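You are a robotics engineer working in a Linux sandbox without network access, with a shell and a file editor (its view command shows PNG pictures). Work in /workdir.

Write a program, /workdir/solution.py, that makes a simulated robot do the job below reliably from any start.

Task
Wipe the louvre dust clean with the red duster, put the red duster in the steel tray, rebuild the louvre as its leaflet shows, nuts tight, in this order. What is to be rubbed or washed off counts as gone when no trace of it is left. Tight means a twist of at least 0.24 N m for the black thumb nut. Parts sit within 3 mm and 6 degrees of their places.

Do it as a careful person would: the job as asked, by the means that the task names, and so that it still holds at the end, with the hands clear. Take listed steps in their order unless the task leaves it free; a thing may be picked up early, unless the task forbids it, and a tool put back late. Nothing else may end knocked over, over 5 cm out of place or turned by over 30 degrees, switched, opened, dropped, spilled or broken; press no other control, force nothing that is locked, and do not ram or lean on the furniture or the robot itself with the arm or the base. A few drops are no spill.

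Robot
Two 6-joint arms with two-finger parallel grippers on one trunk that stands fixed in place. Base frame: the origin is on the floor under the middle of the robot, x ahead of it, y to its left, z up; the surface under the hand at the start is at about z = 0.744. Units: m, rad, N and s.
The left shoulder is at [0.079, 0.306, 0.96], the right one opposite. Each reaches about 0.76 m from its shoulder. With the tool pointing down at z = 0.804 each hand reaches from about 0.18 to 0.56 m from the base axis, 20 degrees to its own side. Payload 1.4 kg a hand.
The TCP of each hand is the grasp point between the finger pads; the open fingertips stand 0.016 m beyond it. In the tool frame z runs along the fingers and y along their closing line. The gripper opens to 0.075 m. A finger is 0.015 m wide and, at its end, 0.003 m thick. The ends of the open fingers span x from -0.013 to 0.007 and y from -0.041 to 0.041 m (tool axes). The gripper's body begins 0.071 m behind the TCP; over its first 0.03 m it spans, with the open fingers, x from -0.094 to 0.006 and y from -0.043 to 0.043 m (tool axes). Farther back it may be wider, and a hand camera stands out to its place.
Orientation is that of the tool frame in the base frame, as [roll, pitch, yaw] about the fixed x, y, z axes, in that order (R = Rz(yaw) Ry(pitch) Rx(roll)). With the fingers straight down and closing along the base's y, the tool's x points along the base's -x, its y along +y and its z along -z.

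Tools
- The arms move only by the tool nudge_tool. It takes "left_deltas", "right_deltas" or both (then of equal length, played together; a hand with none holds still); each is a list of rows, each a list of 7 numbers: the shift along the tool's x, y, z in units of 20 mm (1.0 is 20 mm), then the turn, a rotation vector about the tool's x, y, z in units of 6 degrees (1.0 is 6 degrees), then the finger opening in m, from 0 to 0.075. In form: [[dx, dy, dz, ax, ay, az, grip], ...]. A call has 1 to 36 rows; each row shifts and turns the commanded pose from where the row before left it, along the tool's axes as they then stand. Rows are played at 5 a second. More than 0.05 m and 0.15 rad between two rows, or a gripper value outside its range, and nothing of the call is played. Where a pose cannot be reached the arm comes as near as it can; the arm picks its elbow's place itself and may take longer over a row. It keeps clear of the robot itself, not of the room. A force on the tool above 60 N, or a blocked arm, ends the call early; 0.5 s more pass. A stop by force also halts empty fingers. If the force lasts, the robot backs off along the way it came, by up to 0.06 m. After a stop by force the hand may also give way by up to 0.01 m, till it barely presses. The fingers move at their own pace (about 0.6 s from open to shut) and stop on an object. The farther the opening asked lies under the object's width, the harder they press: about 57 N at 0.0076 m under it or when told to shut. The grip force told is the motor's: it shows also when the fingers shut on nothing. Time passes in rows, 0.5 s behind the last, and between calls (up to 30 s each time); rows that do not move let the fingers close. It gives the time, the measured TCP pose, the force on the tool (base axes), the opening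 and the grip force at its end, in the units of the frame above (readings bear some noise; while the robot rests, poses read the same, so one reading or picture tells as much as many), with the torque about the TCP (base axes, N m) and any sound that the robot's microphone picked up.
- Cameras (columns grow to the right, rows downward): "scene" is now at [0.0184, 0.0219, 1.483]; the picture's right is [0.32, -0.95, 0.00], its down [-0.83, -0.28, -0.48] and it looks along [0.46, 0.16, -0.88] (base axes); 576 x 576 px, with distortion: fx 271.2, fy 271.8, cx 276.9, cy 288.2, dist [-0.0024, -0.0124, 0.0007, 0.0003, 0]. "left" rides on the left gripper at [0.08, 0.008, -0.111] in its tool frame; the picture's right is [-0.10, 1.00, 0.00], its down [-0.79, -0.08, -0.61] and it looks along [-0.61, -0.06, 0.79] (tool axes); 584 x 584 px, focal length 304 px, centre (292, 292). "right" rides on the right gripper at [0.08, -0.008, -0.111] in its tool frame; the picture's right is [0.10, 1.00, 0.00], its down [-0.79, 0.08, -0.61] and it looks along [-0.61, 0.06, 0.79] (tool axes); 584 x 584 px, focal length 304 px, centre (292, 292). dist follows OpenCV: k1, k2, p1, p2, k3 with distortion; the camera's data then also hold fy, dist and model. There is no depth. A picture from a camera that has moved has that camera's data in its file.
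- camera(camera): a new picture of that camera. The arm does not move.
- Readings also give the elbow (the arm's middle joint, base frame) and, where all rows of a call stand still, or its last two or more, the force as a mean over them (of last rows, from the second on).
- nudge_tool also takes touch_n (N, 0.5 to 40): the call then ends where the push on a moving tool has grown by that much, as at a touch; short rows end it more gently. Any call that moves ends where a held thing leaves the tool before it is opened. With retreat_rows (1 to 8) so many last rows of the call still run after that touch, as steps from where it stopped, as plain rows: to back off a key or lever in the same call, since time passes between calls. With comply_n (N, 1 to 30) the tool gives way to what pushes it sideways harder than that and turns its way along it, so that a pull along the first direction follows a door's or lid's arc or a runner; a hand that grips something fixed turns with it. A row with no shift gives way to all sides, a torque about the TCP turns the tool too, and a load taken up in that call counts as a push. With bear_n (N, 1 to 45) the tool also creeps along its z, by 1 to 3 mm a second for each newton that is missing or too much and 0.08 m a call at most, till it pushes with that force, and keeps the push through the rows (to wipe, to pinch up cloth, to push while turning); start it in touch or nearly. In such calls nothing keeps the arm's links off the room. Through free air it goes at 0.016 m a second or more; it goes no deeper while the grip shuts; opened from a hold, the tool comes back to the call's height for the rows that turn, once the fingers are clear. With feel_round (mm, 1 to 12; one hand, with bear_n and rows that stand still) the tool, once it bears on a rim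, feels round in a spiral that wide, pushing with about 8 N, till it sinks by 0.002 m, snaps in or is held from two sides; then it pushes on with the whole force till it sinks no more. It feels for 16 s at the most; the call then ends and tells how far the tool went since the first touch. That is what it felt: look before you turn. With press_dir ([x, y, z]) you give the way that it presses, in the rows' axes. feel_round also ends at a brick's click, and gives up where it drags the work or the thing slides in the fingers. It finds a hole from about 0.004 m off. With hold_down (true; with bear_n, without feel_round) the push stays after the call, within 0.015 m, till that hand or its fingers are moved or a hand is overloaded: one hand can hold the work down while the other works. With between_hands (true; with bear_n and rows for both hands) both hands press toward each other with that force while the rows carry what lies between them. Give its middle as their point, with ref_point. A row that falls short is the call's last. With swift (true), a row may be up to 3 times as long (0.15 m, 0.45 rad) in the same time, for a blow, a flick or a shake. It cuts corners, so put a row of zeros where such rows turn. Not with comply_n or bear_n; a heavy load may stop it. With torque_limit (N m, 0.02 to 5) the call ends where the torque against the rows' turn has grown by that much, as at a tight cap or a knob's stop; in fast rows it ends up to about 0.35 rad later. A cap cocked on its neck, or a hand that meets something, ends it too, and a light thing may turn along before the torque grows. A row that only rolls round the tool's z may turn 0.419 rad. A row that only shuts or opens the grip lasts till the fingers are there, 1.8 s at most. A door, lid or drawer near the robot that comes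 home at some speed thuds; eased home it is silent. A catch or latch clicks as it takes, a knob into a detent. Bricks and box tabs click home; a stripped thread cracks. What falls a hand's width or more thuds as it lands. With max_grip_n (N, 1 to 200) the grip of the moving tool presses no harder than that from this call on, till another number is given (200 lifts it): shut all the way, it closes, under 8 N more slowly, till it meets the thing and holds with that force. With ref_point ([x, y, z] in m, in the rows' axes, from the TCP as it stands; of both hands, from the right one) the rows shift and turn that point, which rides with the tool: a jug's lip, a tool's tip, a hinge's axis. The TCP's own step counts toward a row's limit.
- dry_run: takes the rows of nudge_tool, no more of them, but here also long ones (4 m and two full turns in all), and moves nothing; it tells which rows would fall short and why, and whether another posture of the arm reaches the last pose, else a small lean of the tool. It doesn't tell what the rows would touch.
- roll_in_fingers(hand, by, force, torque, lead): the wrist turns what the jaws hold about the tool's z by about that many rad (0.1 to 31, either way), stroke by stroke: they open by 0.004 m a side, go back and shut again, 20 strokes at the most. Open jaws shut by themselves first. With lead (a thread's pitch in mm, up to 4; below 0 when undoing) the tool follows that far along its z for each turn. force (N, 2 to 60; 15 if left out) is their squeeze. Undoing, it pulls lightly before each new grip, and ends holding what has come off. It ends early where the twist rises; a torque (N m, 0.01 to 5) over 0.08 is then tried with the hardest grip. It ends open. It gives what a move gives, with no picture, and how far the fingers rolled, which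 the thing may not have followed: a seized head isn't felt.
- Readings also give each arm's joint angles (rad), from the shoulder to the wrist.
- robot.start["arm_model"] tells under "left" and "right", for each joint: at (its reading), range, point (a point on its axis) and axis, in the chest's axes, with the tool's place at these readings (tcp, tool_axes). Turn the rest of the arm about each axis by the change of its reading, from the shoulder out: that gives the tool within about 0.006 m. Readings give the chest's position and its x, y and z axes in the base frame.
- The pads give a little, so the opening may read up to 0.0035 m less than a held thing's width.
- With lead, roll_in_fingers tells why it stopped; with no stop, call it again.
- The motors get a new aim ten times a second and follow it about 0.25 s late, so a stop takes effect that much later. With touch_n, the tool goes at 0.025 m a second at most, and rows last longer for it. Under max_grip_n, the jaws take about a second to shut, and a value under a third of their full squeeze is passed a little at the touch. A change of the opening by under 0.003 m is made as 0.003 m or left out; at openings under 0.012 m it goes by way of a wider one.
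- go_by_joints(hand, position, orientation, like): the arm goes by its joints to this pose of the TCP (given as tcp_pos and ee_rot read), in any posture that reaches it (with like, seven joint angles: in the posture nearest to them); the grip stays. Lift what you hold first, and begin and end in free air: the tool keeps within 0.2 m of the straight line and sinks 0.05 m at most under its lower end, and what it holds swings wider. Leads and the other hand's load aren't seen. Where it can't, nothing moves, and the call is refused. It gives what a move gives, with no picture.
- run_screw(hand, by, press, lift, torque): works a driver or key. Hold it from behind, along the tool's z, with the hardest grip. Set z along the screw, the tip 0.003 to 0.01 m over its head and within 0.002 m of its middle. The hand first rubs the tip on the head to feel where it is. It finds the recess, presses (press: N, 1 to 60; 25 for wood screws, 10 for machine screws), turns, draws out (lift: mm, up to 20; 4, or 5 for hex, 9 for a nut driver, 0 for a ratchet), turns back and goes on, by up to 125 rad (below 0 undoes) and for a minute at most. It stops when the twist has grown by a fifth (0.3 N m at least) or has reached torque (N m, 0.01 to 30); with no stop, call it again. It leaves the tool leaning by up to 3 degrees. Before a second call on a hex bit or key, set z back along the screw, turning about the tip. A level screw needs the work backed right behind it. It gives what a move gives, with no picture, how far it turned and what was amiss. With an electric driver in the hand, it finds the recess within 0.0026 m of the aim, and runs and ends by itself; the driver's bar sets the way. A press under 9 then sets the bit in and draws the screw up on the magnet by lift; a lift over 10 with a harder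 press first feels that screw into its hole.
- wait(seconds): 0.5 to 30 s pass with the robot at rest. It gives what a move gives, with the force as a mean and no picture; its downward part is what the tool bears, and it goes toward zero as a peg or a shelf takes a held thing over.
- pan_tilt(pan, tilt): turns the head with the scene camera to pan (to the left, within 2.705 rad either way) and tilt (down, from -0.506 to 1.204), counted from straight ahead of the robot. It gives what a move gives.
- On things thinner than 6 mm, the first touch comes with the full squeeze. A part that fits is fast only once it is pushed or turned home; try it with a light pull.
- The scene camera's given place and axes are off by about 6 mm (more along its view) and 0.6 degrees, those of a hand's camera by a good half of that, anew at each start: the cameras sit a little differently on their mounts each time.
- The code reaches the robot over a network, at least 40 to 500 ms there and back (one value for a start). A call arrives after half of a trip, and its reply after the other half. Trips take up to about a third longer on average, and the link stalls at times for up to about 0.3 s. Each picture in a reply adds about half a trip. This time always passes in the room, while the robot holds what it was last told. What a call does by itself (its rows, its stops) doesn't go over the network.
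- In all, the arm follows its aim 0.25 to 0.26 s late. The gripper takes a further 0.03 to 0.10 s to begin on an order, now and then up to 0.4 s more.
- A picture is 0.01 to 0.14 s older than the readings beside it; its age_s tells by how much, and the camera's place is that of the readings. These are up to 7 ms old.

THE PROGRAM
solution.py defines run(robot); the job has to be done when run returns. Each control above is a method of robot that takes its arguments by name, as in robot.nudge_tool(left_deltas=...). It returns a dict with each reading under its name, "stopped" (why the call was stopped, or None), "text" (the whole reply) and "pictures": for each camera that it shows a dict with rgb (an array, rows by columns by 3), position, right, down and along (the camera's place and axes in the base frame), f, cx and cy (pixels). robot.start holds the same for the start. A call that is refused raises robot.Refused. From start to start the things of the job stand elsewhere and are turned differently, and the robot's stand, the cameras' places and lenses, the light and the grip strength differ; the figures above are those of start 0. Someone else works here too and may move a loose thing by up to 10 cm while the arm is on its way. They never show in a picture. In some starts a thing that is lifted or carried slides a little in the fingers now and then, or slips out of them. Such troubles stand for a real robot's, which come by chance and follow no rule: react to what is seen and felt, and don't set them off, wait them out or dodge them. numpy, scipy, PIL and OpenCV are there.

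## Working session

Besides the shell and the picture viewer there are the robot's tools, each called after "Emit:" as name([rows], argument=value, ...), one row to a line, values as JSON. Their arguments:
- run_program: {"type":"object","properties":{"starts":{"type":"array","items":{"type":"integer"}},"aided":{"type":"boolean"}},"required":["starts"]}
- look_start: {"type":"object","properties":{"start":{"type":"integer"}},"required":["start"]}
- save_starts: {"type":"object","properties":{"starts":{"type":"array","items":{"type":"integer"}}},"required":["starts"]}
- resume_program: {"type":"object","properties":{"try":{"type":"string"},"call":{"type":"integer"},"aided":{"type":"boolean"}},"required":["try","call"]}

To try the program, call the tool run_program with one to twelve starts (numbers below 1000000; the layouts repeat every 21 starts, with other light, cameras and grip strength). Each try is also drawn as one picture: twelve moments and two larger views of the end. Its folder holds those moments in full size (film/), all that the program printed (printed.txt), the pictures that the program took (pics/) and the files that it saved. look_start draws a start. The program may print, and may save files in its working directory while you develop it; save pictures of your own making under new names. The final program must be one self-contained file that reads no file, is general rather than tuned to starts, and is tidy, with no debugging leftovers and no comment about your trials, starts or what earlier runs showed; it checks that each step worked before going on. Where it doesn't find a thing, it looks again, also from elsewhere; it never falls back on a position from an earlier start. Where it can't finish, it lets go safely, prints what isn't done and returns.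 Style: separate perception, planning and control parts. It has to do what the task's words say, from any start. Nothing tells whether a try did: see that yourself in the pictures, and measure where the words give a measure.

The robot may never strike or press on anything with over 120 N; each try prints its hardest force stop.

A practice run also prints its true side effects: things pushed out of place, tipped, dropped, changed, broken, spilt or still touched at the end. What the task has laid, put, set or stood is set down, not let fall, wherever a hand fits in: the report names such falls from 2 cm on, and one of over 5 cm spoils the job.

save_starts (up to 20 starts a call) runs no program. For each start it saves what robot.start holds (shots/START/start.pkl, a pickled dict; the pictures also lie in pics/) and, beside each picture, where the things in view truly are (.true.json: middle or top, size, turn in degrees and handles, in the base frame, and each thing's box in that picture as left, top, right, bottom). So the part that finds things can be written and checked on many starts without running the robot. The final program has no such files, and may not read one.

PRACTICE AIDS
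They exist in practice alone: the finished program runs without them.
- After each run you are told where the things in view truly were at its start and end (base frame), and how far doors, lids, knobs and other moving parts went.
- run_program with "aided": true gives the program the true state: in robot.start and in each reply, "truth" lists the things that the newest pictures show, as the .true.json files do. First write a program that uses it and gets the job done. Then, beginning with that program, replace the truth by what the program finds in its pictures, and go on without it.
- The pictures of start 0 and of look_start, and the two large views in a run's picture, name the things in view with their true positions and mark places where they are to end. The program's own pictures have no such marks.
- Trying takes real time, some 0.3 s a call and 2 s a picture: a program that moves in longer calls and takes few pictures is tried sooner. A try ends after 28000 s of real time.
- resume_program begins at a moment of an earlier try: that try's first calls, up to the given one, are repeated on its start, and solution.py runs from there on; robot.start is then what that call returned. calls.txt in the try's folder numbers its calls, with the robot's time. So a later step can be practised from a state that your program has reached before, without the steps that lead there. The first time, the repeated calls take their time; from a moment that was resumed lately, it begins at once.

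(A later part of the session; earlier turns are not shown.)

```bash
cd /workdir && cat src/70_arm.py dev/job.py dev/build.py dev/ed.py; cat sm
```

```text
# ======================================================================================================
# Control: moving one arm
# ======================================================================================================


class Trouble(Exception):
    """A step did not go as it should."""


class Arm:
    """Plays joint paths as rows of nudge_tool and keeps track of the commanded pose.

    The joints stick a few millimetres short of their aim. Rocking them ever less about the aim
    brings them to rest on it.
    """

    ROW_SHIFT, ROW_TURN, ROWS = 0.045, 0.14, 36
    LAG = np.array([5, 13, 8, 7, 8, 8]) * 0.001
    STIFFNESS = np.array([250, 250, 250, 60, 30, 30])
    ROCKING = np.array([0.6, 0, 0, 0, 1, 1])
    SETTLING = np.r_[np.linspace(0.022, 0.004, 8) * (-1) ** np.arange(8), 0]

    def __init__(self, robot, name, side):
        self.robot, self.name, self.kinematics = robot, name, Kinematics(side)
        self.calibration, self.whites, self.parked = None, [], False
        self.lag, self.trim = self.LAG, np.zeros(6)
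        self.take(robot.start)
        self.aim, self.grip = self.reading, Hand.OPEN
        self.told_mount = inv(self.reading) @ Picture(robot.start["pictures"][name]).told

    def take(self, reply):
        def value(key):
            return reply[f"{self.name}_{key}"]

        self.reading = pose(value("tcp_pos"), Rotation.from_euler("xyz", value("ee_rot")).as_matrix())
        self.q = self.kinematics.inverse(self.reading)
        self.opening, self.squeeze = value("gripper_width"), value("gripper_force")
        self.force, self.moment = np.array(value("wrist_force")), np.array(value("moment"))
        self.angles, self.stopped = value("joint angles"), reply["stopped"]

    @property
    def tool(self):
        return self.calibration.tool(self.q)

    @property
    def aimed_joints(self):
        return self.kinematics.inverse(self.aim)

    def links(self):
        joints = apply(self.calibration.base(self.calibration.values), self.kinematics.chain(self.q)[0])
        return [(joints[i], joints[i + 1]) for i in (1, 2, 3)]

    def blocks(self):
        """The links and the hand, with some room round them."""
        hand = Box(self.tool @ pose([0.005, 0, 0.03]), (0.24, 0.15, 0.26))
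        return [Box.round_line(a, b, 0.05) for a, b in self.links()] + [hand]

    def silhouette(self):
        """Convex sets of points that cover the arm in a picture."""
        ball = np.array([way for way in itertools.product((-1, 0, 1), repeat=3) if any(way)])
        ball = 0.058 * ball / norm(ball)[:, None]
        hand = Hand.blocks_in_view(self.opening) + [Hand.MOTOR.corners(), np.vstack([Hand.CAMERA.corners(), Hand.MOTOR.corners()[:4]])]
        return [np.vstack([a + ball, b + ball]) for a, b in self.links()] + [apply(self.tool, points) for points in hand]

    def rows_to(self, joints, grips, longest):
        aims, rows, last = self.kinematics.forward(joints), [], self.aim
        for aim, grip in zip(aims, grips):
            step = untwist(inv(last) @ aim)
            pieces = int(max(norm(step[3:]) / self.ROW_SHIFT, norm(step[:3]) / self.ROW_TURN) / longest) + 1
            for piece in blend(last, aim, np.arange(1, pieces + 1) / pieces):
                step = untwist(inv(last) @ piece)
                rows.append(([*step[3:] / 0.02, *step[:3] / (6 * DEG), grip], piece))
                last = piece
        return rows

    def anchor(self):
        """Rows count from the commanded pose, which no reading tells and which the robot may shift. This sets it anew."""
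        orientation = Rotation.from_matrix(self.aim[:3, :3]).as_euler("xyz")
        try:
            self.take(self.robot.go_by_joints(hand=self.name, position=place_of(self.aim).tolist(),
                                              orientation=orientation.tolist(), like=list(self.angles)))
        except self.robot.Refused:
            if norm(place_of(self.reading) - place_of(self.aim)) > 0.012:
                self.aim = self.reading

    def play(self, joints, grip=None, may_stop=False, **options):
        """Runs through joint angles, one row each. Tells whether all rows ran."""
        grips = np.broadcast_to(self.grip if grip is None else grip, len(joints)).clip(0, Hand.OPEN)
        rows = self.rows_to(np.asarray(joints), grips, 3 if options.get("swift") else 1)
        self.parked = False
        for first in range(0, len(rows), self.ROWS):
            deltas, aims = zip(*rows[first:first + self.ROWS])
            try:
                self.take(self.robot.nudge_tool(**{f"{self.name}_deltas": np.round(deltas, 6).tolist()}, **options))
            except self.robot.Refused as refusal:
                raise Trouble(f"a move was refused: {refusal}") from None
            self.aim, self.grip = self.reading if self.stopped else aims[-1], deltas[-1][6]
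            if self.stopped and may_stop:
                return False
            if self.stopped:
                raise Trouble(f"the {self.name} arm stopped: {self.stopped}")
        return True

    def paced(self, path, speed=1.0):
        """A dense joint path thinned out to rows that start and end gently."""
        steps = untwist(inv(self.kinematics.forward(path[:-1])) @ self.kinematics.forward(path[1:]))
        effort = np.r_[0, np.cumsum(np.maximum(norm(steps[:, 3:]) / self.ROW_SHIFT, norm(steps[:, :3]) / self.ROW_TURN) + 1e-9)]
        count = int(1.25 * effort[-1] / speed) + 2
        shares = 0.6 * np.arange(1, count + 1) / count + 0.4 * eased(count)
        return np.stack([np.interp(shares * effort[-1], effort, column) for column in path.T], 1)

    def led(self, tools):
        """Rows through true poses, each joint's aim leading by as much as that joint lags."""
        joints = self.calibration.joints(tools)
        leads = [np.zeros(6)]
        for step in np.diff(np.vstack([self.q, joints]), axis=0):
            leads.append(np.clip(leads[-1] + step / 0.008, -1, 1))
        return joints + self.trim + self.lag * leads[1:] * np.abs(leads[1:])

    def line(self, tool, step=0.005):
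        way = untwist(inv(self.tool) @ tool)
        count = int(max(norm(way[3:]) / step, norm(way[:3]) / (6 * step))) + 1
        return self.led(blend(self.tool, tool, np.arange(1, count + 1) / count))

    def glide(self, tool, grip=None, step=0.005):
        """Moves straight to a true pose through free air, and learns from where the joints come to rest."""
        way = self.calibration.joints(tool) - self.q
        self.play(self.line(tool, step), grip)
        short = (self.calibration.joints(tool) - self.q) * np.sign(way)
        self.lag = np.clip(self.lag + 0.25 * np.clip(short, -0.006, 0.006) * (np.abs(way) > 0.025), 0.5 * self.LAG, 1.8 * self.LAG)

    def press(self, tool, step=0.005):
        """Moves straight toward a pose that something may keep it from reaching."""
        self.play(self.line(tool, step))

    def miss(self, tool):
        """From a true pose to the tool's own: turn and shift, in the room's axes."""
        return np.r_[rotvec(self.tool[:3, :3] @ tool[:3, :3].T), place_of(self.tool) - place_of(tool)]

    def settle(self, tool, tolerance=0.0007, tries=4):
        """Rocks the joints that move the tool sideways, ever less, until they rest where this pose wants them."""
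        joints = self.calibration.joints(tool)
        for _ in range(tries):
            aside = untwist(inv(tool) @ self.calibration.tool(np.where(self.ROCKING, self.q, joints)))
            if norm(aside[3:]) + 0.06 * norm(aside[:3]) < tolerance:
                break
            middle = np.where(self.ROCKING, joints, self.aimed_joints)
            self.play(middle + np.outer(self.SETTLING, self.ROCKING))

    def poise(self, tool, point, tolerance, tries=4):
        """Comes down to a pose until a point that rides with the tool is plumb above where it should be.

        What the load makes the joints sag is trimmed out of the aims that follow.
        """
        for attempt in range(tries):
            self.glide(raised(tool, 0.018), step=0.008)
            self.settle(raised(tool, 0.018), tolerance, 2)
            self.glide(tool)
            self.trim += 0.7 * np.clip(self.calibration.joints(tool) - self.q, -0.012, 0.012) * (self.ROCKING == 0)
            if norm((apply(self.tool, [point]) - apply(tool, [point]))[0] * [1, 1, 0.2]) < tolerance * (1 + attempt / 4):
                break

    def strain(self, point, forces):
        """How far the joints' aims must lead for a point of the tool to push with these forces."""
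        in_base = forces @ self.calibration.base(self.calibration.values)[:3, :3]
        return in_base @ self.kinematics.levers(self.q, point) / self.STIFFNESS

    def comb(self, tool, point, reach, force=3.5):
        """Bears down on a point of the tool and rubs it to and fro while creeping outward, so that no hole is missed."""
        count = 3 * int(2 * reach / 0.00075)
        track = np.c_[np.linspace(-reach, reach, count), (reach + 0.006) * np.cos(np.arange(count) * np.pi / 3)]
        tools = shifted(tool, track @ rot_about(2, heading_to(self.calibration, apply(tool, [point])[0]))[:, :2].T)
        self.play(self.led(raised(np.array([self.tool, tool, tools[0], tools[0]]), [0.005, 0.008, 0.008, 0.002])))
        joints = self.calibration.joints(tools)
        creep = np.sign(joints[-6:].sum(0) - joints[:6].sum(0)) * (self.ROCKING == 0)
        self.play(joints + self.trim + self.lag * creep + self.strain(point, -force * UP))

    def drag(self, tool, way):
        """Sets the shut fingertips down, draws them along and lifts them off."""
        self.glide(raised(tool, 0.02), 0.0, step=0.008)
        self.settle(raised(tool, 0.02), 0.002)
        self.press(tool)
        self.press(shifted(tool, way), step=0.008)
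        self.glide(within_reach(self.calibration, shifted(tool, 0.9 * way + HOVER * UP)), step=0.008)

    def set_fingers(self, opening, force=200):
        self.play([self.aimed_joints], opening, max_grip_n=force)

    def let_go(self, opening, may_stop=False):
        """Stops pressing, then opens the fingers."""
        self.play([self.q, self.q], [self.grip, opening], may_stop)
def before(cls,name,fn):
    f=getattr(cls,name)
    def g(self,*a,**k): fn(self,*a,**k);return f(self,*a,**k)
    setattr(cls,name,g)
_LF=[None]
wrap_method(Fit,'__init__',lambda f,r,*a,**k:_LF.__setitem__(0,f))
FT=lambda:f'fit {_LF[0].matched}/{_LF[0].seen}/{_LF[0].total} {(_LF[0].motion*SC).round(1)}'
Trouble.__init__=lambda s,*a:LOG('TROUBLE',*a)
wrap_method(Job,'do',lambda j,r,*a:r and LOG('SKIPPED',r))
before(Job,'do',lambda j,*a:checkpoint(j,j.robot,j.steps[0][0] if j.steps and a[0]!='finish' else 'finish'))
wrap_method(Workplace,'take_stock',lambda c,r,p,parts,*a:LOG('stock',' '.join(f'{t.part.name.split()[-1]}({t.place[0,3]*1000:.0f},{t.place[1,3]*1000:.0f})' for t in r),[len(c.room.all_of(P)) for P in Job.STOCK]))
before(Fitter,'pick',lambda s,g:LOG('grasp',g.arm.name,round(g.cost,2),TL(g.tool),'->',TL(g.goal@g.hold)))
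wrap_method(Arm,'set_fingers',lambda a,r,*x:LOG('fingers',a.opening,a.squeeze))
_KD=[]
wrap_method(Arm,'press',lambda a,r,T,**k:(LOG(' press',(a.miss(T)*SC).round(1)[3:],a.force[2]),_KD.append((a.name,a.q,a.aimed_joints,a.force,a.moment))))
before(Arm,'comb',lambda a,T,p,r:LOG('comb',r*1000))
wrap_method(Arm,'poise',lambda a,r,T,*x:LOG(' poise',(a.miss(T)*SC).round(1)[2:]))
wrap_method(Fitter,'carry',lambda s,r,h:LOG('held',r or 'UNSEEN',FT(),TRUE(s.workplace,s.grasp.thing.part.name,place_of(_LF[0].place)),'mine',P6(s.grasp.arm.tool@s.in_hand@pose([0,0,-s.grasp.thing.part.size[2]/2]))))
wrap_method(Fitter,'swing_onto_far_stud',lambda s,r,*a:LOG('swung',r,FT()))
wrap_method(Fitter,'work_in',lambda s,r,T,p,e:LOG('in',r,s.grasp.thing.part.name[-3:],((apply(s.grasp.arm.tool,[p])-apply(T,[p]))[0]@s.grasp.goal[:3,:3]*1000).round(1)))
wrap_method(Fitter,'is_caught',lambda s,r,*a:LOG('caught',r))
_H={}
wrap_method(BarLayer,'move',lambda s,r,*a:_H.setdefault('mv',[]).append((place_of(inv(s.pocket)@s.arm.tool@s.corner)*[1,-s.side,1]/MM).round().astype(int)))
wrap_method(BarLayer,'lay_in',lambda s,r:LOG('laid',r,*_H.pop('mv')[:6]))
def _slid(a,r,rep):
    j=_H.get('job');f=j and getattr(j,'fitter',None)
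    if not(f and f.grasp and f.grasp.arm is a and f.in_hand is not None): return
    P=f.grasp.thing.part;c=apply(a.tool@f.in_hand,[[0,0,-P.size[2]/2]])[0]
    if _H.get('g') is not f.grasp: _H.update(g=f.grasp,p=None,lost=False)
    if not f.holding and a.opening<P.size[1] and not _H['lost']: LOG('  LOST',P.name,a.opening,(c*1000).round());_H['lost']=True
    ts=sorted([(apply(j.workplace.base,[t['centre']])[0],t) for t in rep.get('truth',[]) if P.name in t['name'] and 'centre' in t],key=lambda x:norm(x[0]-c))[:1]
    if ts and norm(ts[0][0]-c)<0.06 and f.holding:
        p=apply(inv(a.tool),[ts[0][0]-_OFF(j.workplace)])[0];p=apply(inv(f.grasp.hold@pose()) if 0 else f.grasp.hold,[p])[0]
        if _H['p'] is None: _H['p']=p
        elif norm(p-_H['p'])>0.0035: LOG('  SLID',P.name.split()[-1],((p-_H['p'])*1000).round(),'tilt',ts[0][1].get('tilt'),'h',round(c[2]*1000));_H['p']=p
def _OFF(c):
    TRUE(c,'',0*UP) if not hasattr(c,'Fi') else 0
    return -apply(c.Fi@inv(c.base),[[0,0,0]])[0] if hasattr(c,'Fi') else 0
wrap_method(Arm,'take',_slid)
wrap_method(Fitter,'sits_right',lambda s,r,a,T,P,g,*x:LOG('sits',r,TRUE(s.workplace,P.name,place_of(g))))
wrap_method(Arm,'settle',lambda a,r,T,*x:'VERB' in globals() and LOG('  settle q',((a.q-a.calibration.joints(T))*1000).round(),'aim',((a.aimed_joints-a.calibration.joints(T))*1000).round(),'lag',(a.lag*1000).round()))
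before(Arm,'drag',lambda a,T,w:LOG('drag',a.name,TL(T),w*1000))
def _far(j):
    j.workplace.find({NUT:1});n=max(j.room.all_of(NUT),key=lambda n:min(norm(place_of(n.place)-place_of(a.calibration.root)) for a in j.workplace.arms));j.fitter.take([n],[pose([*STUDS[0],0.019])]);j.fitter.put_aside()
Job.far=_far
_TW=[]
wrap_method(NutDriver,'stroke',lambda s,r,*a:_TW.append('S' if s.arm.stopped else round(float(s.arm.moment[2])*100)))
wrap_method(NutDriver,'tighten',lambda s,r:_TW.append('T%d'%round(s.arm.moment[2]*100)))
def _rd(s,r): LOG('driven',r,s.arm.name,round((s.turning.first-s.turning.last)/DEG),TL(s.turning.tools(0.))[-20:],*_TW);_TW.clear()
wrap_method(NutDriver,'run_down',_rd)
before(Wiper,'take',lambda s,p:LOG('pinch',p.arm.name,round(p.cost,2),TL(p.tool),P6(p.cloth.place)))
wrap_method(Wiper,'wipe',lambda s,r,d:LOG('wiped',TL(s.arm.tool)))
wrap_method(Wiper,'dust_left',lambda s,r:LOG('dust left',r))
wrap_method(Cloth,'lies_in',lambda s,r,t,*x:LOG('in tray',r,(lambda l:((np.abs(l)<TRAY.size[:2]/2+0.008).all(1).mean().round(2),l.mean(0)*1000))(apply(inv(t.place),s.points)[:,:2])))
wrap_method(Workplace,'hunt',lambda s,r,ps,P,T:LOG('HUNT',P.name,P6(T),r is not None and (P6(r),r[2,:3].round(2)),TRUE(s,P.name,place_of(T if r is None else r))))
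def _wrapf(name,after):
    f=globals()[name]
    def g(*a,**k):
        r=f(*a,**k);after(r,*a,**k);return r
    globals()[name]=g
_wrapf('dust_in',lambda r,p:LOG('dust',r[0].mean().round(2),r[1].sum()))
_wrapf('seated_place',lambda r,p,P,g,*a:LOG('  seen',r is not None and (untwist(inv(g)@r)*SC)[[1,5]].round(1)))
_wrapf('route',lambda r,*a:r[1]<0.003 and LOG('ROUTE GAP',round(r[1]*1000,1)))
def run(robot):
    robot=Spy(robot)
    try:
        job=restore(robot) or Job(robot)
        if 'STEPS' in globals(): job.steps=STEPS(job.steps)
        _H['job']=job
        job.run()
        while 'GOON' in globals() and job.steps and job.workplace: LOG('SKIPPED');job.run()
        LOG('END t',robot.t,'real',round(_time.time()-_T0),'left',len(job.steps))
    except Exception: LOG(_tb.format_exc());print(_tb.format_exc()[-200:])
    dump(robot,kd=_KD)
"""build.py [devfile ...]: concatenates src/*.py (and dev files) into solution.py; lib.py always gets src alone."""
import glob,sys
src=''.join(open(f).read() for f in sorted(glob.glob('/workdir/src/*.py')))
open('/workdir/dev/lib.py','w').write(src)
if sys.argv[1:]!=['lib']:
    open('/workdir/solution.py','w').write(src+''.join('\n\n'+(open('/workdir/dev/'+f).read() if f.endswith('.py') else f+'\n') for f in sys.argv[1:]))
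def sub(f,*pairs):
    import glob
    f=glob.glob('/workdir/src/%s*'%f)[0] if f[0].isdigit() else '/workdir/'+f
    s=open(f).read()
    for a,b in pairs:
        assert a in s,(f,a);s=s.replace(a,b)
    open(f,'w').write(s)
def cut(f,a,b,new):
    import glob
    f=glob.glob('/workdir/src/%s*'%f)[0] if f[0].isdigit() else '/workdir/'+f
    s=open(f).read();i=s.index(a);j=s.index(b,i+1) if b else len(s);open(f,'w').write(s[:i]+new+s[j:])
#!/usr/bin/env python
"""sm run-prefix: one line per start with calls per step and anything odd"""
import sys,glob,re
for d in sorted(glob.glob('/workdir/runs/%s*'%sys.argv[1])):
    out=[];last=None
    for l in open(d+'/log.txt'):
        m=re.match(r'\[(\d+)\] (.*)',l)
        if not m: out.append('\n'+l.rstrip()[:150]);continue
        n,t=m.groups();t=re.sub(r' +',' ',t).replace('[ ','[').replace('. ',' ').replace('.]',']')
        if 'CHECKPOINT' in t:
            w=t.split(' t ')[0].split()[2:];out.append(f"{w[-1] if not w[-1].isdigit() else w[-2][0]+w[-1]}@{n}")
        elif re.search('TROUBLE|UNSEEN|HUNT|LOST|SKIPPED|REFUSED|ROUTE|END|Traceback|^drag',t) or 'MOVED' in t and max(abs(float(x)) for x in t.split('by [')[1].split(']')[0].split())>5:
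            t=re.sub(r"the (\w+) arm stopped.*held thing left.*","LEFT TOOL",t.replace("TROUBLE ","!")).replace("the ","").replace("does not go into its seat","nogo").replace("is not seen down in its seat","unseen").replace("no hand can get at","nohand").replace("thumb ","").replace("trim ","").replace("fitting ","").replace("and tightening ","")[:28]
            if t!=last: out.append(f'<{n} {t.strip()}>')
            last=t
    print(d.split('/')[-1],' '.join(out),'\n')
```

```bash
cd /workdir && cat dev/x5.py; cd dev; python t52.py 2>&1 | head -70
```

```text
import random
_R=random.Random(_os.urandom(4))
def BT(j,goal,name='trim strip'):
    c=j.workplace;TRUE(c,'',0*UP);ts=[(apply(c.Fi,[t['centre']])[0],t) for t in c.robot.last.get('truth',[]) if name in t['name']]
    if not ts: return '?'
    p,t=min(ts,key=lambda x:norm(x[0]-place_of(goal)))
    return f"T{((p-place_of(goal))*1000).round(1)} y{(t['yaw']+yaw_of(c.base)/DEG)%180-90:.0f} t{t['tilt']} h{round((t['foot_top_z'][1]-t['foot_top_z'][0])*1000)}"
def _tr(a,r,*x,**k):
    f=_H['job'].fitter if _H.get('on') else None
    if f and f.grasp: LOG(' mv',len(x[0]),a.force.round(),BT(_H['job'],f.grasp.goal))
wrap_method(Arm,'play',_tr)
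before(Fitter,'swing_onto_far_stud',lambda *a:_H.update(on=True))
def _striploop(j,goal,key):
    f=j.fitter;seat=SEATS[STRIP]
    while _H.setdefault(key,0)<REPS:
        if not f.holding: j.fetch(STRIP,goal)
        f.carry(seat.clear+0.012);true=f.in_hand;_H[key]+=1
        e=[_R.uniform(-1,1)*x*(_H[key]>1) for x in ERR];f.in_hand=true@pose([-0.1,0,0])@flat_pose(e[0]*MM,e[1]*MM,e[2]*MM,e[3]*DEG)@pose([0.1,0,0])
        ok=f.insert();_H['on']=False;f.in_hand=true;arm=f.grasp.arm;thing=f.grasp.thing
        if ok: f.release()
        LOG('RESULT',ok,np.round(e,1),BT(j,goal))
        if not ok: arm.glide(raised(arm.tool,0.05),step=0.008)
        elif _H[key]==REPS: thing.fitted=True
Job.striploop=_striploop
Job.finish=lambda j:None
STEPS=lambda s:s[:1]+[('strip loop','striploop',g,i) for i,g in enumerate(Job.STRIP_GOALS)]
130
[-3.6 -3.4 -1.3 -0.9 -0.8 -0.5 -0.3 -0.1 -0.   0.  -0.   0.  -0.   0.1
  0.2  0.3  0.4  0.4  0.7  1.   1.   1.1  1.1  1.3  1.3  1.5  1.7  1.8
  1.8  1.9  1.9  1.9  1.9  2.   2.3  2.5  2.5  2.6  2.6  2.6  2.6  2.8
  2.8  3.1  3.1  3.2  3.3  3.4  3.4  3.4  3.5  3.6  3.6  3.7  3.7  3.8
  3.8  3.8  3.9  3.9  4.   4.   4.   4.2  4.5  4.5  4.5  4.6  4.6  4.6
  4.6  4.8  4.9  5.   5.2  5.2  5.3  5.4  5.7  5.8  5.8  5.9  5.9  5.9
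  5.9  6.1  6.2  6.4  6.4  6.5  6.5  6.6  6.7  6.8  6.9  6.9  7.2  7.2
  7.2  7.3  7.4]
[ 0  0  0 99  0  4  0  5  0 22]
('023_start60', 483, 9, False, -3.2, 9.0, 0.5, 4.5, 8.9, None)
('027_start48', 420, 3, True, -0.7, 5.2, 0.1, 3.0, 5.4, False)
('027_start59', 444, 9, False, -7.4, 19.7, -0.9, 9.5, 15.1, None)
('027_start59', 470, 9, False, -6.3, 16.7, -1.1, 9.2, 14.6, None)
('027_start59', 517, 9, False, -3.5, 9.8, 0.2, 1.8, 15.0, None)
('027_start59', 551, 9, False, -0.6, 1.4, -0.0, 8.4, 14.6, None)
('027_start84', 398, 7, False, -2.1, 5.3, 3.0, 10.1, 7.3, None)
('027_start84', 477, 9, False, -4.5, 12.1, -0.1, 2.9, 8.7, None)
('027_start84', 500, 9, False, -3.9, 10.4, -0.2, 1.7, 9.4, None)
('027_start84', 536, 3, True, -1.1, 3.5, 0.1, 1.4, 7.3, False)
('031_start76', 615, 9, False, -5.2, 13.5, 0.4, 2.2, 6.6, None)
('031_start76', 649, 9, False, -5.2, 13.5, 0.3, 0.7, 9.6, None)
('032_start105', 562, 9, False, -4.9, 12.8, 1.3, 22.3, 11.8, None)
('032_start105', 581, 9, False, -3.7, 9.9, 0.9, 19.8, 11.5, None)
('032_start106', 562, 9, False, -3.1, 8.2, 0.3, 5.6, 8.0, None)
('032_start106', 581, 9, False, -3.2, 8.6, 0.2, 6.5, 8.1, None)
('032_start107', 472, 9, False, -2.9, 7.5, 0.3, 5.1, 9.0, None)
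('032_start107', 495, 9, False, 1.0, -2.5, 0.1, 4.4, 8.9, None)
('032_start108', 451, 3, True, -1.9, 5.2, 0.0, 4.5, 8.1, False)
('032_start109', 438, 9, False, -3.6, 9.4, -2.5, 5.1, 13.3, None)
('032_start109', 465, 9, False, -4.1, 10.7, -0.5, 4.4, 8.0, None)
('032_start110', 563, 9, False, -3.2, 8.7, -0.1, 9.1, 8.5, None)
('032_start110', 618, 9, False, -4.2, 11.5, 0.1, 7.8, 7.9, None)
('032_start110', 637, 9, False, -4.2, 11.4, 0.0, 8.2, 8.3, None)
('032_start110', 675, 9, False, -3.7, 10.0, 0.0, 6.5, 9.1, None)
('032_start110', 693, 9, False, -3.5, 9.6, 0.1, 6.5, 7.6, None)
('032_start110', 720, 3, True, -0.9, 3.5, -0.6, 6.0, 8.5, False)
('032_start114', 432, 3, False, -0.1, 1.8, -1.9, 4.1, 10.0, None)
('033_start131', 437, 3, True, -2.4, 7.5, -0.8, 5.9, 11.1, False)
```

```bash
cd /workdir && grep -n "def viewpoint" -A 32 src/6*.py | cut -d- -f3- | cut -c1-200
```

```text
src/60_room.py:109:def viewpoint(room, calibration, now, points, yaw=None, nearest=0.13, gap=0.03, load=None):
    """Joint angles from which the camera sees the points steeply and large; and a cost, infinite if there are none."""
    points = np.atleast_2d(points)
    middle = points.mean(0)
    outward = middle - place_of(calibration.root)
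    heading = np.arctan2(outward[1], outward[0])
    yaws, tilts, distances, leads = grid(heading + span(105, 15) * DEG, np.arange(0, 46, 9) * DEG,
                                         nearest * 1.2 ** np.arange(7), np.array([8, 16, 24]) * DEG)
    axes = tool_axes(yaws, tilts)
    rays = (axes @ np.c_[-np.sin(leads), 0 * leads, np.cos(leads)][..., None])[..., 0]
    tools = pose(middle - rays * distances[:, None] - axes @ place_of(calibration.mount), axes)
    joints = calibration.rough_joints(tools)
    seen = apply(inv(tools @ calibration.mount), points)
    seen = seen[..., :2] / np.maximum(seen[..., 2:], 1e-3)
    eyes = place_of(tools @ calibration.mount)[:, None]
    hidden = np.any([block.hides(points, eyes) for block in [*FRAME_CORE, room.platform.grown(0.015)]], 0)
    missed = (hidden | (np.abs(seen[..., 0]) > 0.88) | (seen[..., 1] < -0.88) | (seen[..., 1] > -0.17)).mean(1)
    costs = 1.5 * (tilts + leads) ** 2 + 1.5 * np.log(distances / nearest) + 8 * missed + 0.15 * norm(joints - now)
    costs += 0.2 * np.abs(yaws - heading) if yaw is None else np.abs(wrap(yaws - yaw))
    costs[(calibration.kinematics.slack(joints) < 0.08) | (norm(place_of(tools)[:, :2] - place_of(calibration.root)[:2]) < 0.17)] = np.inf
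    for batch in np.array_split(np.argsort(costs)[:np.isfinite(costs).sum()], 12):
        clear = batch[room.clearance(tools[batch], Hand.OPEN, load=load) > gap] if len(batch) else batch
        if len(clear):
            return joints[clear[0]], costs[clear[0]]
    return None, np.inf
```

```bash
cd /workdir && cat > /tmp/e.py <<'E'
import sys;sys.path.insert(0,'/workdir/dev')
from ed import *
cut('80','    def look(self, arm, points','    def calibrate(','''    def look(self, arm, points, **wishes):
        """A picture of these points or, if the hand has no room for that, of points nearer to the frame's far half."""
        points = np.atleast_2d(points)
        for share in (0, 0.25, 0.5, 0.75):
            shift = share * ([0.05, 0, 0] - points.mean(0)) * [1, 1, 0]
            joints, _ = viewpoint(self.room, arm.calibration, arm.q, points + shift, **wishes)
            if joints is not None:
                arm.play(self.way_to(arm, joints, grip=Hand.OPEN), Hand.OPEN)
                return self.picture(arm)
        raise Trouble(f"the {arm.name} hand finds no place to look from")

''')
cut('85','    def swing_onto_far_stud','    def release(','''    def swing_onto_far_stud(self, key, hold):
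        """With the strip on its near stud, lowers its far end while swinging it. Tells whether it then lies straight."""
        arm, phases = self.grasp.arm, np.arange(1, 17) / 16
        for angle, pitch in ((1.2, -4), (1.5, -1), (2.0, 2)):
            turns = rot_about(2, angle * DEG * np.sin(2 * np.pi * phases)) @ rot_about(1, (pitch + 3 * phases) * DEG)
            arm.play(arm.led(key @ pose(0.0045 * UP, turns) @ hold) + arm.strain(place_of(inv(hold)), 2.5 * key[:3, 0]))
        arm.play([arm.q])
        fit = Fit(self.workplace.picture(arm), STRIP, self.grasp.goal, spread((0.5, 2.5, 1.2), (1, 1, 2)), key, tones=SEATS[STRIP].tones)
        return fit.share > 0.45 and abs(fit.motion[2]) < 1.8 * DEG

''')
E
python /tmp/e.py; cat dev/t52.py | head -40; grep -h "swung\|RESULT" runs/038*/log.txt | cut -c1-130 | head -80
```

```text
import glob,re,sys,numpy as np
num=lambda s:[float(x) for x in re.findall(r'-?\d+\.?\d*',s)]
R=[]
for f in sorted(glob.glob('/workdir/keep/0[23]*/log.txt')):
    if f.split('/')[3]<'023': continue
    last=None;n0=0
    for l in open(f):
        m=re.match(r'\[(\d+)\] +(.*)',l)
        if not m: continue
        n,t=int(m[1]),m[2]
        if t.startswith('in True rip'): n0=n;z=num(t)[2]
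        if t.startswith('press'): F=num(t)[-1]
        if t.startswith('swung'):
            mo=num(t.split('[')[1]);last=(f.split('/')[3],n,n-n0,'True' in t,mo[1],round(mo[5]-mo[1]*2.59,1),mo[2],F,z)
            if 'False' in t: R.append(last+(None,));last=None
        if t.startswith('sits') and last: R.append(last+('True' in t.split('[')[0],));last=None
print(len(R));print(np.sort([r[5] for r in R if r[-1]]));print(np.bincount([r[2] for r in R]))
for r in R:
    if not r[-1]: print(r)
[38] swung True fit 87/103/220 [-0.  -0.7 -0.2  1.1  0.7  2.4]
[40] RESULT True [ 0.  0.  0. -0.] T[ 0.7  0.6 -3. ] y-0 t0 h6
[94] swung True fit 55/67/208 [ 0.  -0.9  0.2  1.1  1.5  4.1]
[96] RESULT True [-0.7 -0.3  0.8  0.3] T[2.7 0.9 7. ] y1 t4 h26
[140] swung False fit 57/69/208 [ 0.  -3.2 -0.1  0.4  1.3  3.5]
[140] RESULT False [ 0.6  0.5 -0.8 -0.8] T[ 0.7  0.6 -3. ] y-0 t2 h7
[155] swung True fit 61/71/208 [ 0.   0.2 -0.2 -0.3  0.6  1.2]
[157] RESULT True [ 0.  0. -0.  0.] T[175.7   0.6  -3. ] y-0 t0 h6
[209] swung True fit 149/166/220 [0.  1.  0.  1.1 0.2 4.9]
[211] RESULT True [-0.2  0.2  0.6  0.4] T[ 0.3  1.9 -3. ] y-0 t0 h6
[241] swung True fit 57/126/220 [ 0.  -0.7  0.3 -0.3 -0.2  2.2]
[243] RESULT True [-0.1  0.3  0.2 -0.4] T[ 1.5  1.  -3. ] y-0 t0 h6
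[44] swung True fit 87/99/220 [ 0.   1.3 -0.1  1.6 -0.9  4.3]
[46] RESULT True [-0.  0. -0.  0.] T[ 0.9  2.2 -4. ] y-0 t0 h6
[116] swung True fit 59/75/220 [ 0.1 -0.   0.   0.5 -1.4  6. ]
[118] RESULT True [-1.  -0.6 -0.   0.8] T[0.9 2.2 2. ] y-0 t0 h6
[188] swung True fit 58/69/220 [ 0.1 -0.4  0.2 -1.1 -1.1  5.3]
[190] RESULT True [-0.  -0.1 -0.2  0. ] T[0.4 0.3 2. ] y-0 t0 h6
[46] swung True fit 77/94/220 [-0.   0.7 -0.5  0.8  1.2  6.9]
[48] RESULT True [-0. -0.  0. -0.] T[-0.1 -0.3 -4. ] y0 t0 h6
[118] swung True fit 73/92/220 [-0.   0.4 -0.3  1.2  0.9  5.8]
[120] RESULT True [ 0.8  0.7 -0.9  0. ] T[-0.1 -0.3 -4. ] y0 t0 h6
[203] RESULT False [-0.6  0.7 -0.7 -0.8] T[-1.9 37.8 17. ] y1 t3 h9
[235] RESULT False [-0. -0.  0. -0.] T[175.1  42.5  21. ] y0 t3 h16
[267] RESULT False [-0.2 -0.6 -0.8  0.7] T[174.6  60.9  20. ] y-1 t2 h15
[297] RESULT False [-0.1 -1.   0.7 -0.6] T[172.5  45.   16. ] y1 t1 h10
[52] swung True fit 83/96/220 [-0.   0.1  0.1  1.2  0.5  3.6]
[54] RESULT True [ 0.  0. -0. -0.] T[ 0.9 -0.3 -4. ] y-0 t0 h6
[78] swung True fit 66/72/208 [-0.   1.4  0.1  0.9  0.4  0.8]
[80] RESULT True [-0.5  0.3  0.4 -0.4] T[ 0.9 -0.3 -4. ] y-0 t0 h6
[103] swung True fit 55/70/208 [-0.  -0.3 -0.2  1.   1.5  2.8]
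[105] RESULT True [-0.7 -0.7 -0.1  0.4] T[ 0.9 -0.3 -4. ] y-0 t0 h6
[138] swung True fit 153/163/220 [0.1 0.2 0.1 1.5 0.  4. ]
[140] RESULT True [ 0.  0. -0.  0.] T[ 1.6 -0.8 -4. ] y-0 t0 h6
[162] swung True fit 66/70/208 [-0.  -0.9  0.7  1.  -0.8  0.6]
[164] RESULT True [-0.1 -0.3 -0.1 -0.6] T[ 0.6 -0.6 -4. ] y1 t0 h6
[186] swung True fit 68/70/208 [-0.  -0.7  0.4  1.9 -0.8  0. ]
[188] RESULT True [ 0.  -0.7 -0.  -0.4] T[ 0.6 -0.6 -4. ] y1 t0 h6
[43] swung True fit 70/81/220 [-0.   1.3  0.   1.3 -0.3  6.6]
[45] RESULT True [-0.  0.  0.  0.] T[ 0.9  1.9 -4. ] y0 t0 h6
[111] swung True fit 68/72/220 [ 0.   0.2  0.   0.7 -1.7  0.6]
[113] RESULT True [ 0.4 -0.6  0.9  0.3] T[ 0.9  1.9 -4. ] y0 t0 h6
[186] swung False fit 64/77/220 [-0.  -0.8  0.1  0.3 -1.   4.9]
[186] RESULT False [ 0.6  0.9  0.1 -0.5] T[0.9 1.9 2. ] y0 t1 h6
[206] swung False fit 49/74/220 [-0.  -1.1  0.  -1.3  0.1  6.9]
[206] RESULT False [-0.  0. -0.  0.] T[174.7   1.2   4. ] y0 t1 h11
[233] swung False fit 37/73/220 [ 0.  -2.8  0.2 -1.  -0.8  5.5]
[233] RESULT False [-0.6 -0.6  0.6 -0.5] T[175.9   1.9   5. ] y0 t3 h12
[259] swung False fit 51/70/220 [-0.  -2.2 -0.  -1.7  0.1  7.8]
[259] RESULT False [ 0.3  0.9  0.2 -0.5] T[174.7   1.2   5. ] y0 t3 h11
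[54] swung True fit 78/88/220 [ 0.  -1.6  0.1  1.6  1.1  2.1]
[56] RESULT True [-0.  0.  0. -0.] T[ 1.6  0.5 -3. ] y-1 t0 h6
[132] swung True fit 76/82/220 [-0.  -0.6 -0.4  1.5  1.6  5. ]
[134] RESULT True [-0.4  0.4 -0.  -0.3] T[ 0.6  0.3 -3. ] y-1 t0 h6
[212] swung False fit 44/48/208 [ 0.  -1.5  0.  -0.  -1.6  3.2]
[212] RESULT False [-0.5 -0.4 -0.7 -0.4] T[ 1.3  2.5 -3. ] y0 t2 h7
[232] swung False fit 40/45/208 [ 0.  -2.1  0.   0.  -1.4  3.3]
[232] RESULT False [-0. -0.  0. -0.] T[175.3   2.3  -3. ] y0 t3 h7
[256] swung False fit 41/46/208 [ 0.  -2.5  0.  -0.  -1.3  3.5]
[256] RESULT False [-0.7  0.2 -0.8 -0.5] T[175.3   2.3  -3. ] y0 t3 h7
[280] swung False fit 38/45/208 [ 0.  -3.1  0.  -0.  -1.4  3.9]
[280] RESULT False [-0.4  0.4  0.6  0.4] T[176.3   2.5  -2. ] y0 t5 h8
```

```bash
cd /workdir && python dev/build.py log.py job.py "GOON=1" && python -c "import ast;ast.parse(open('solution.py').read())"
```

```text
(no output)
```

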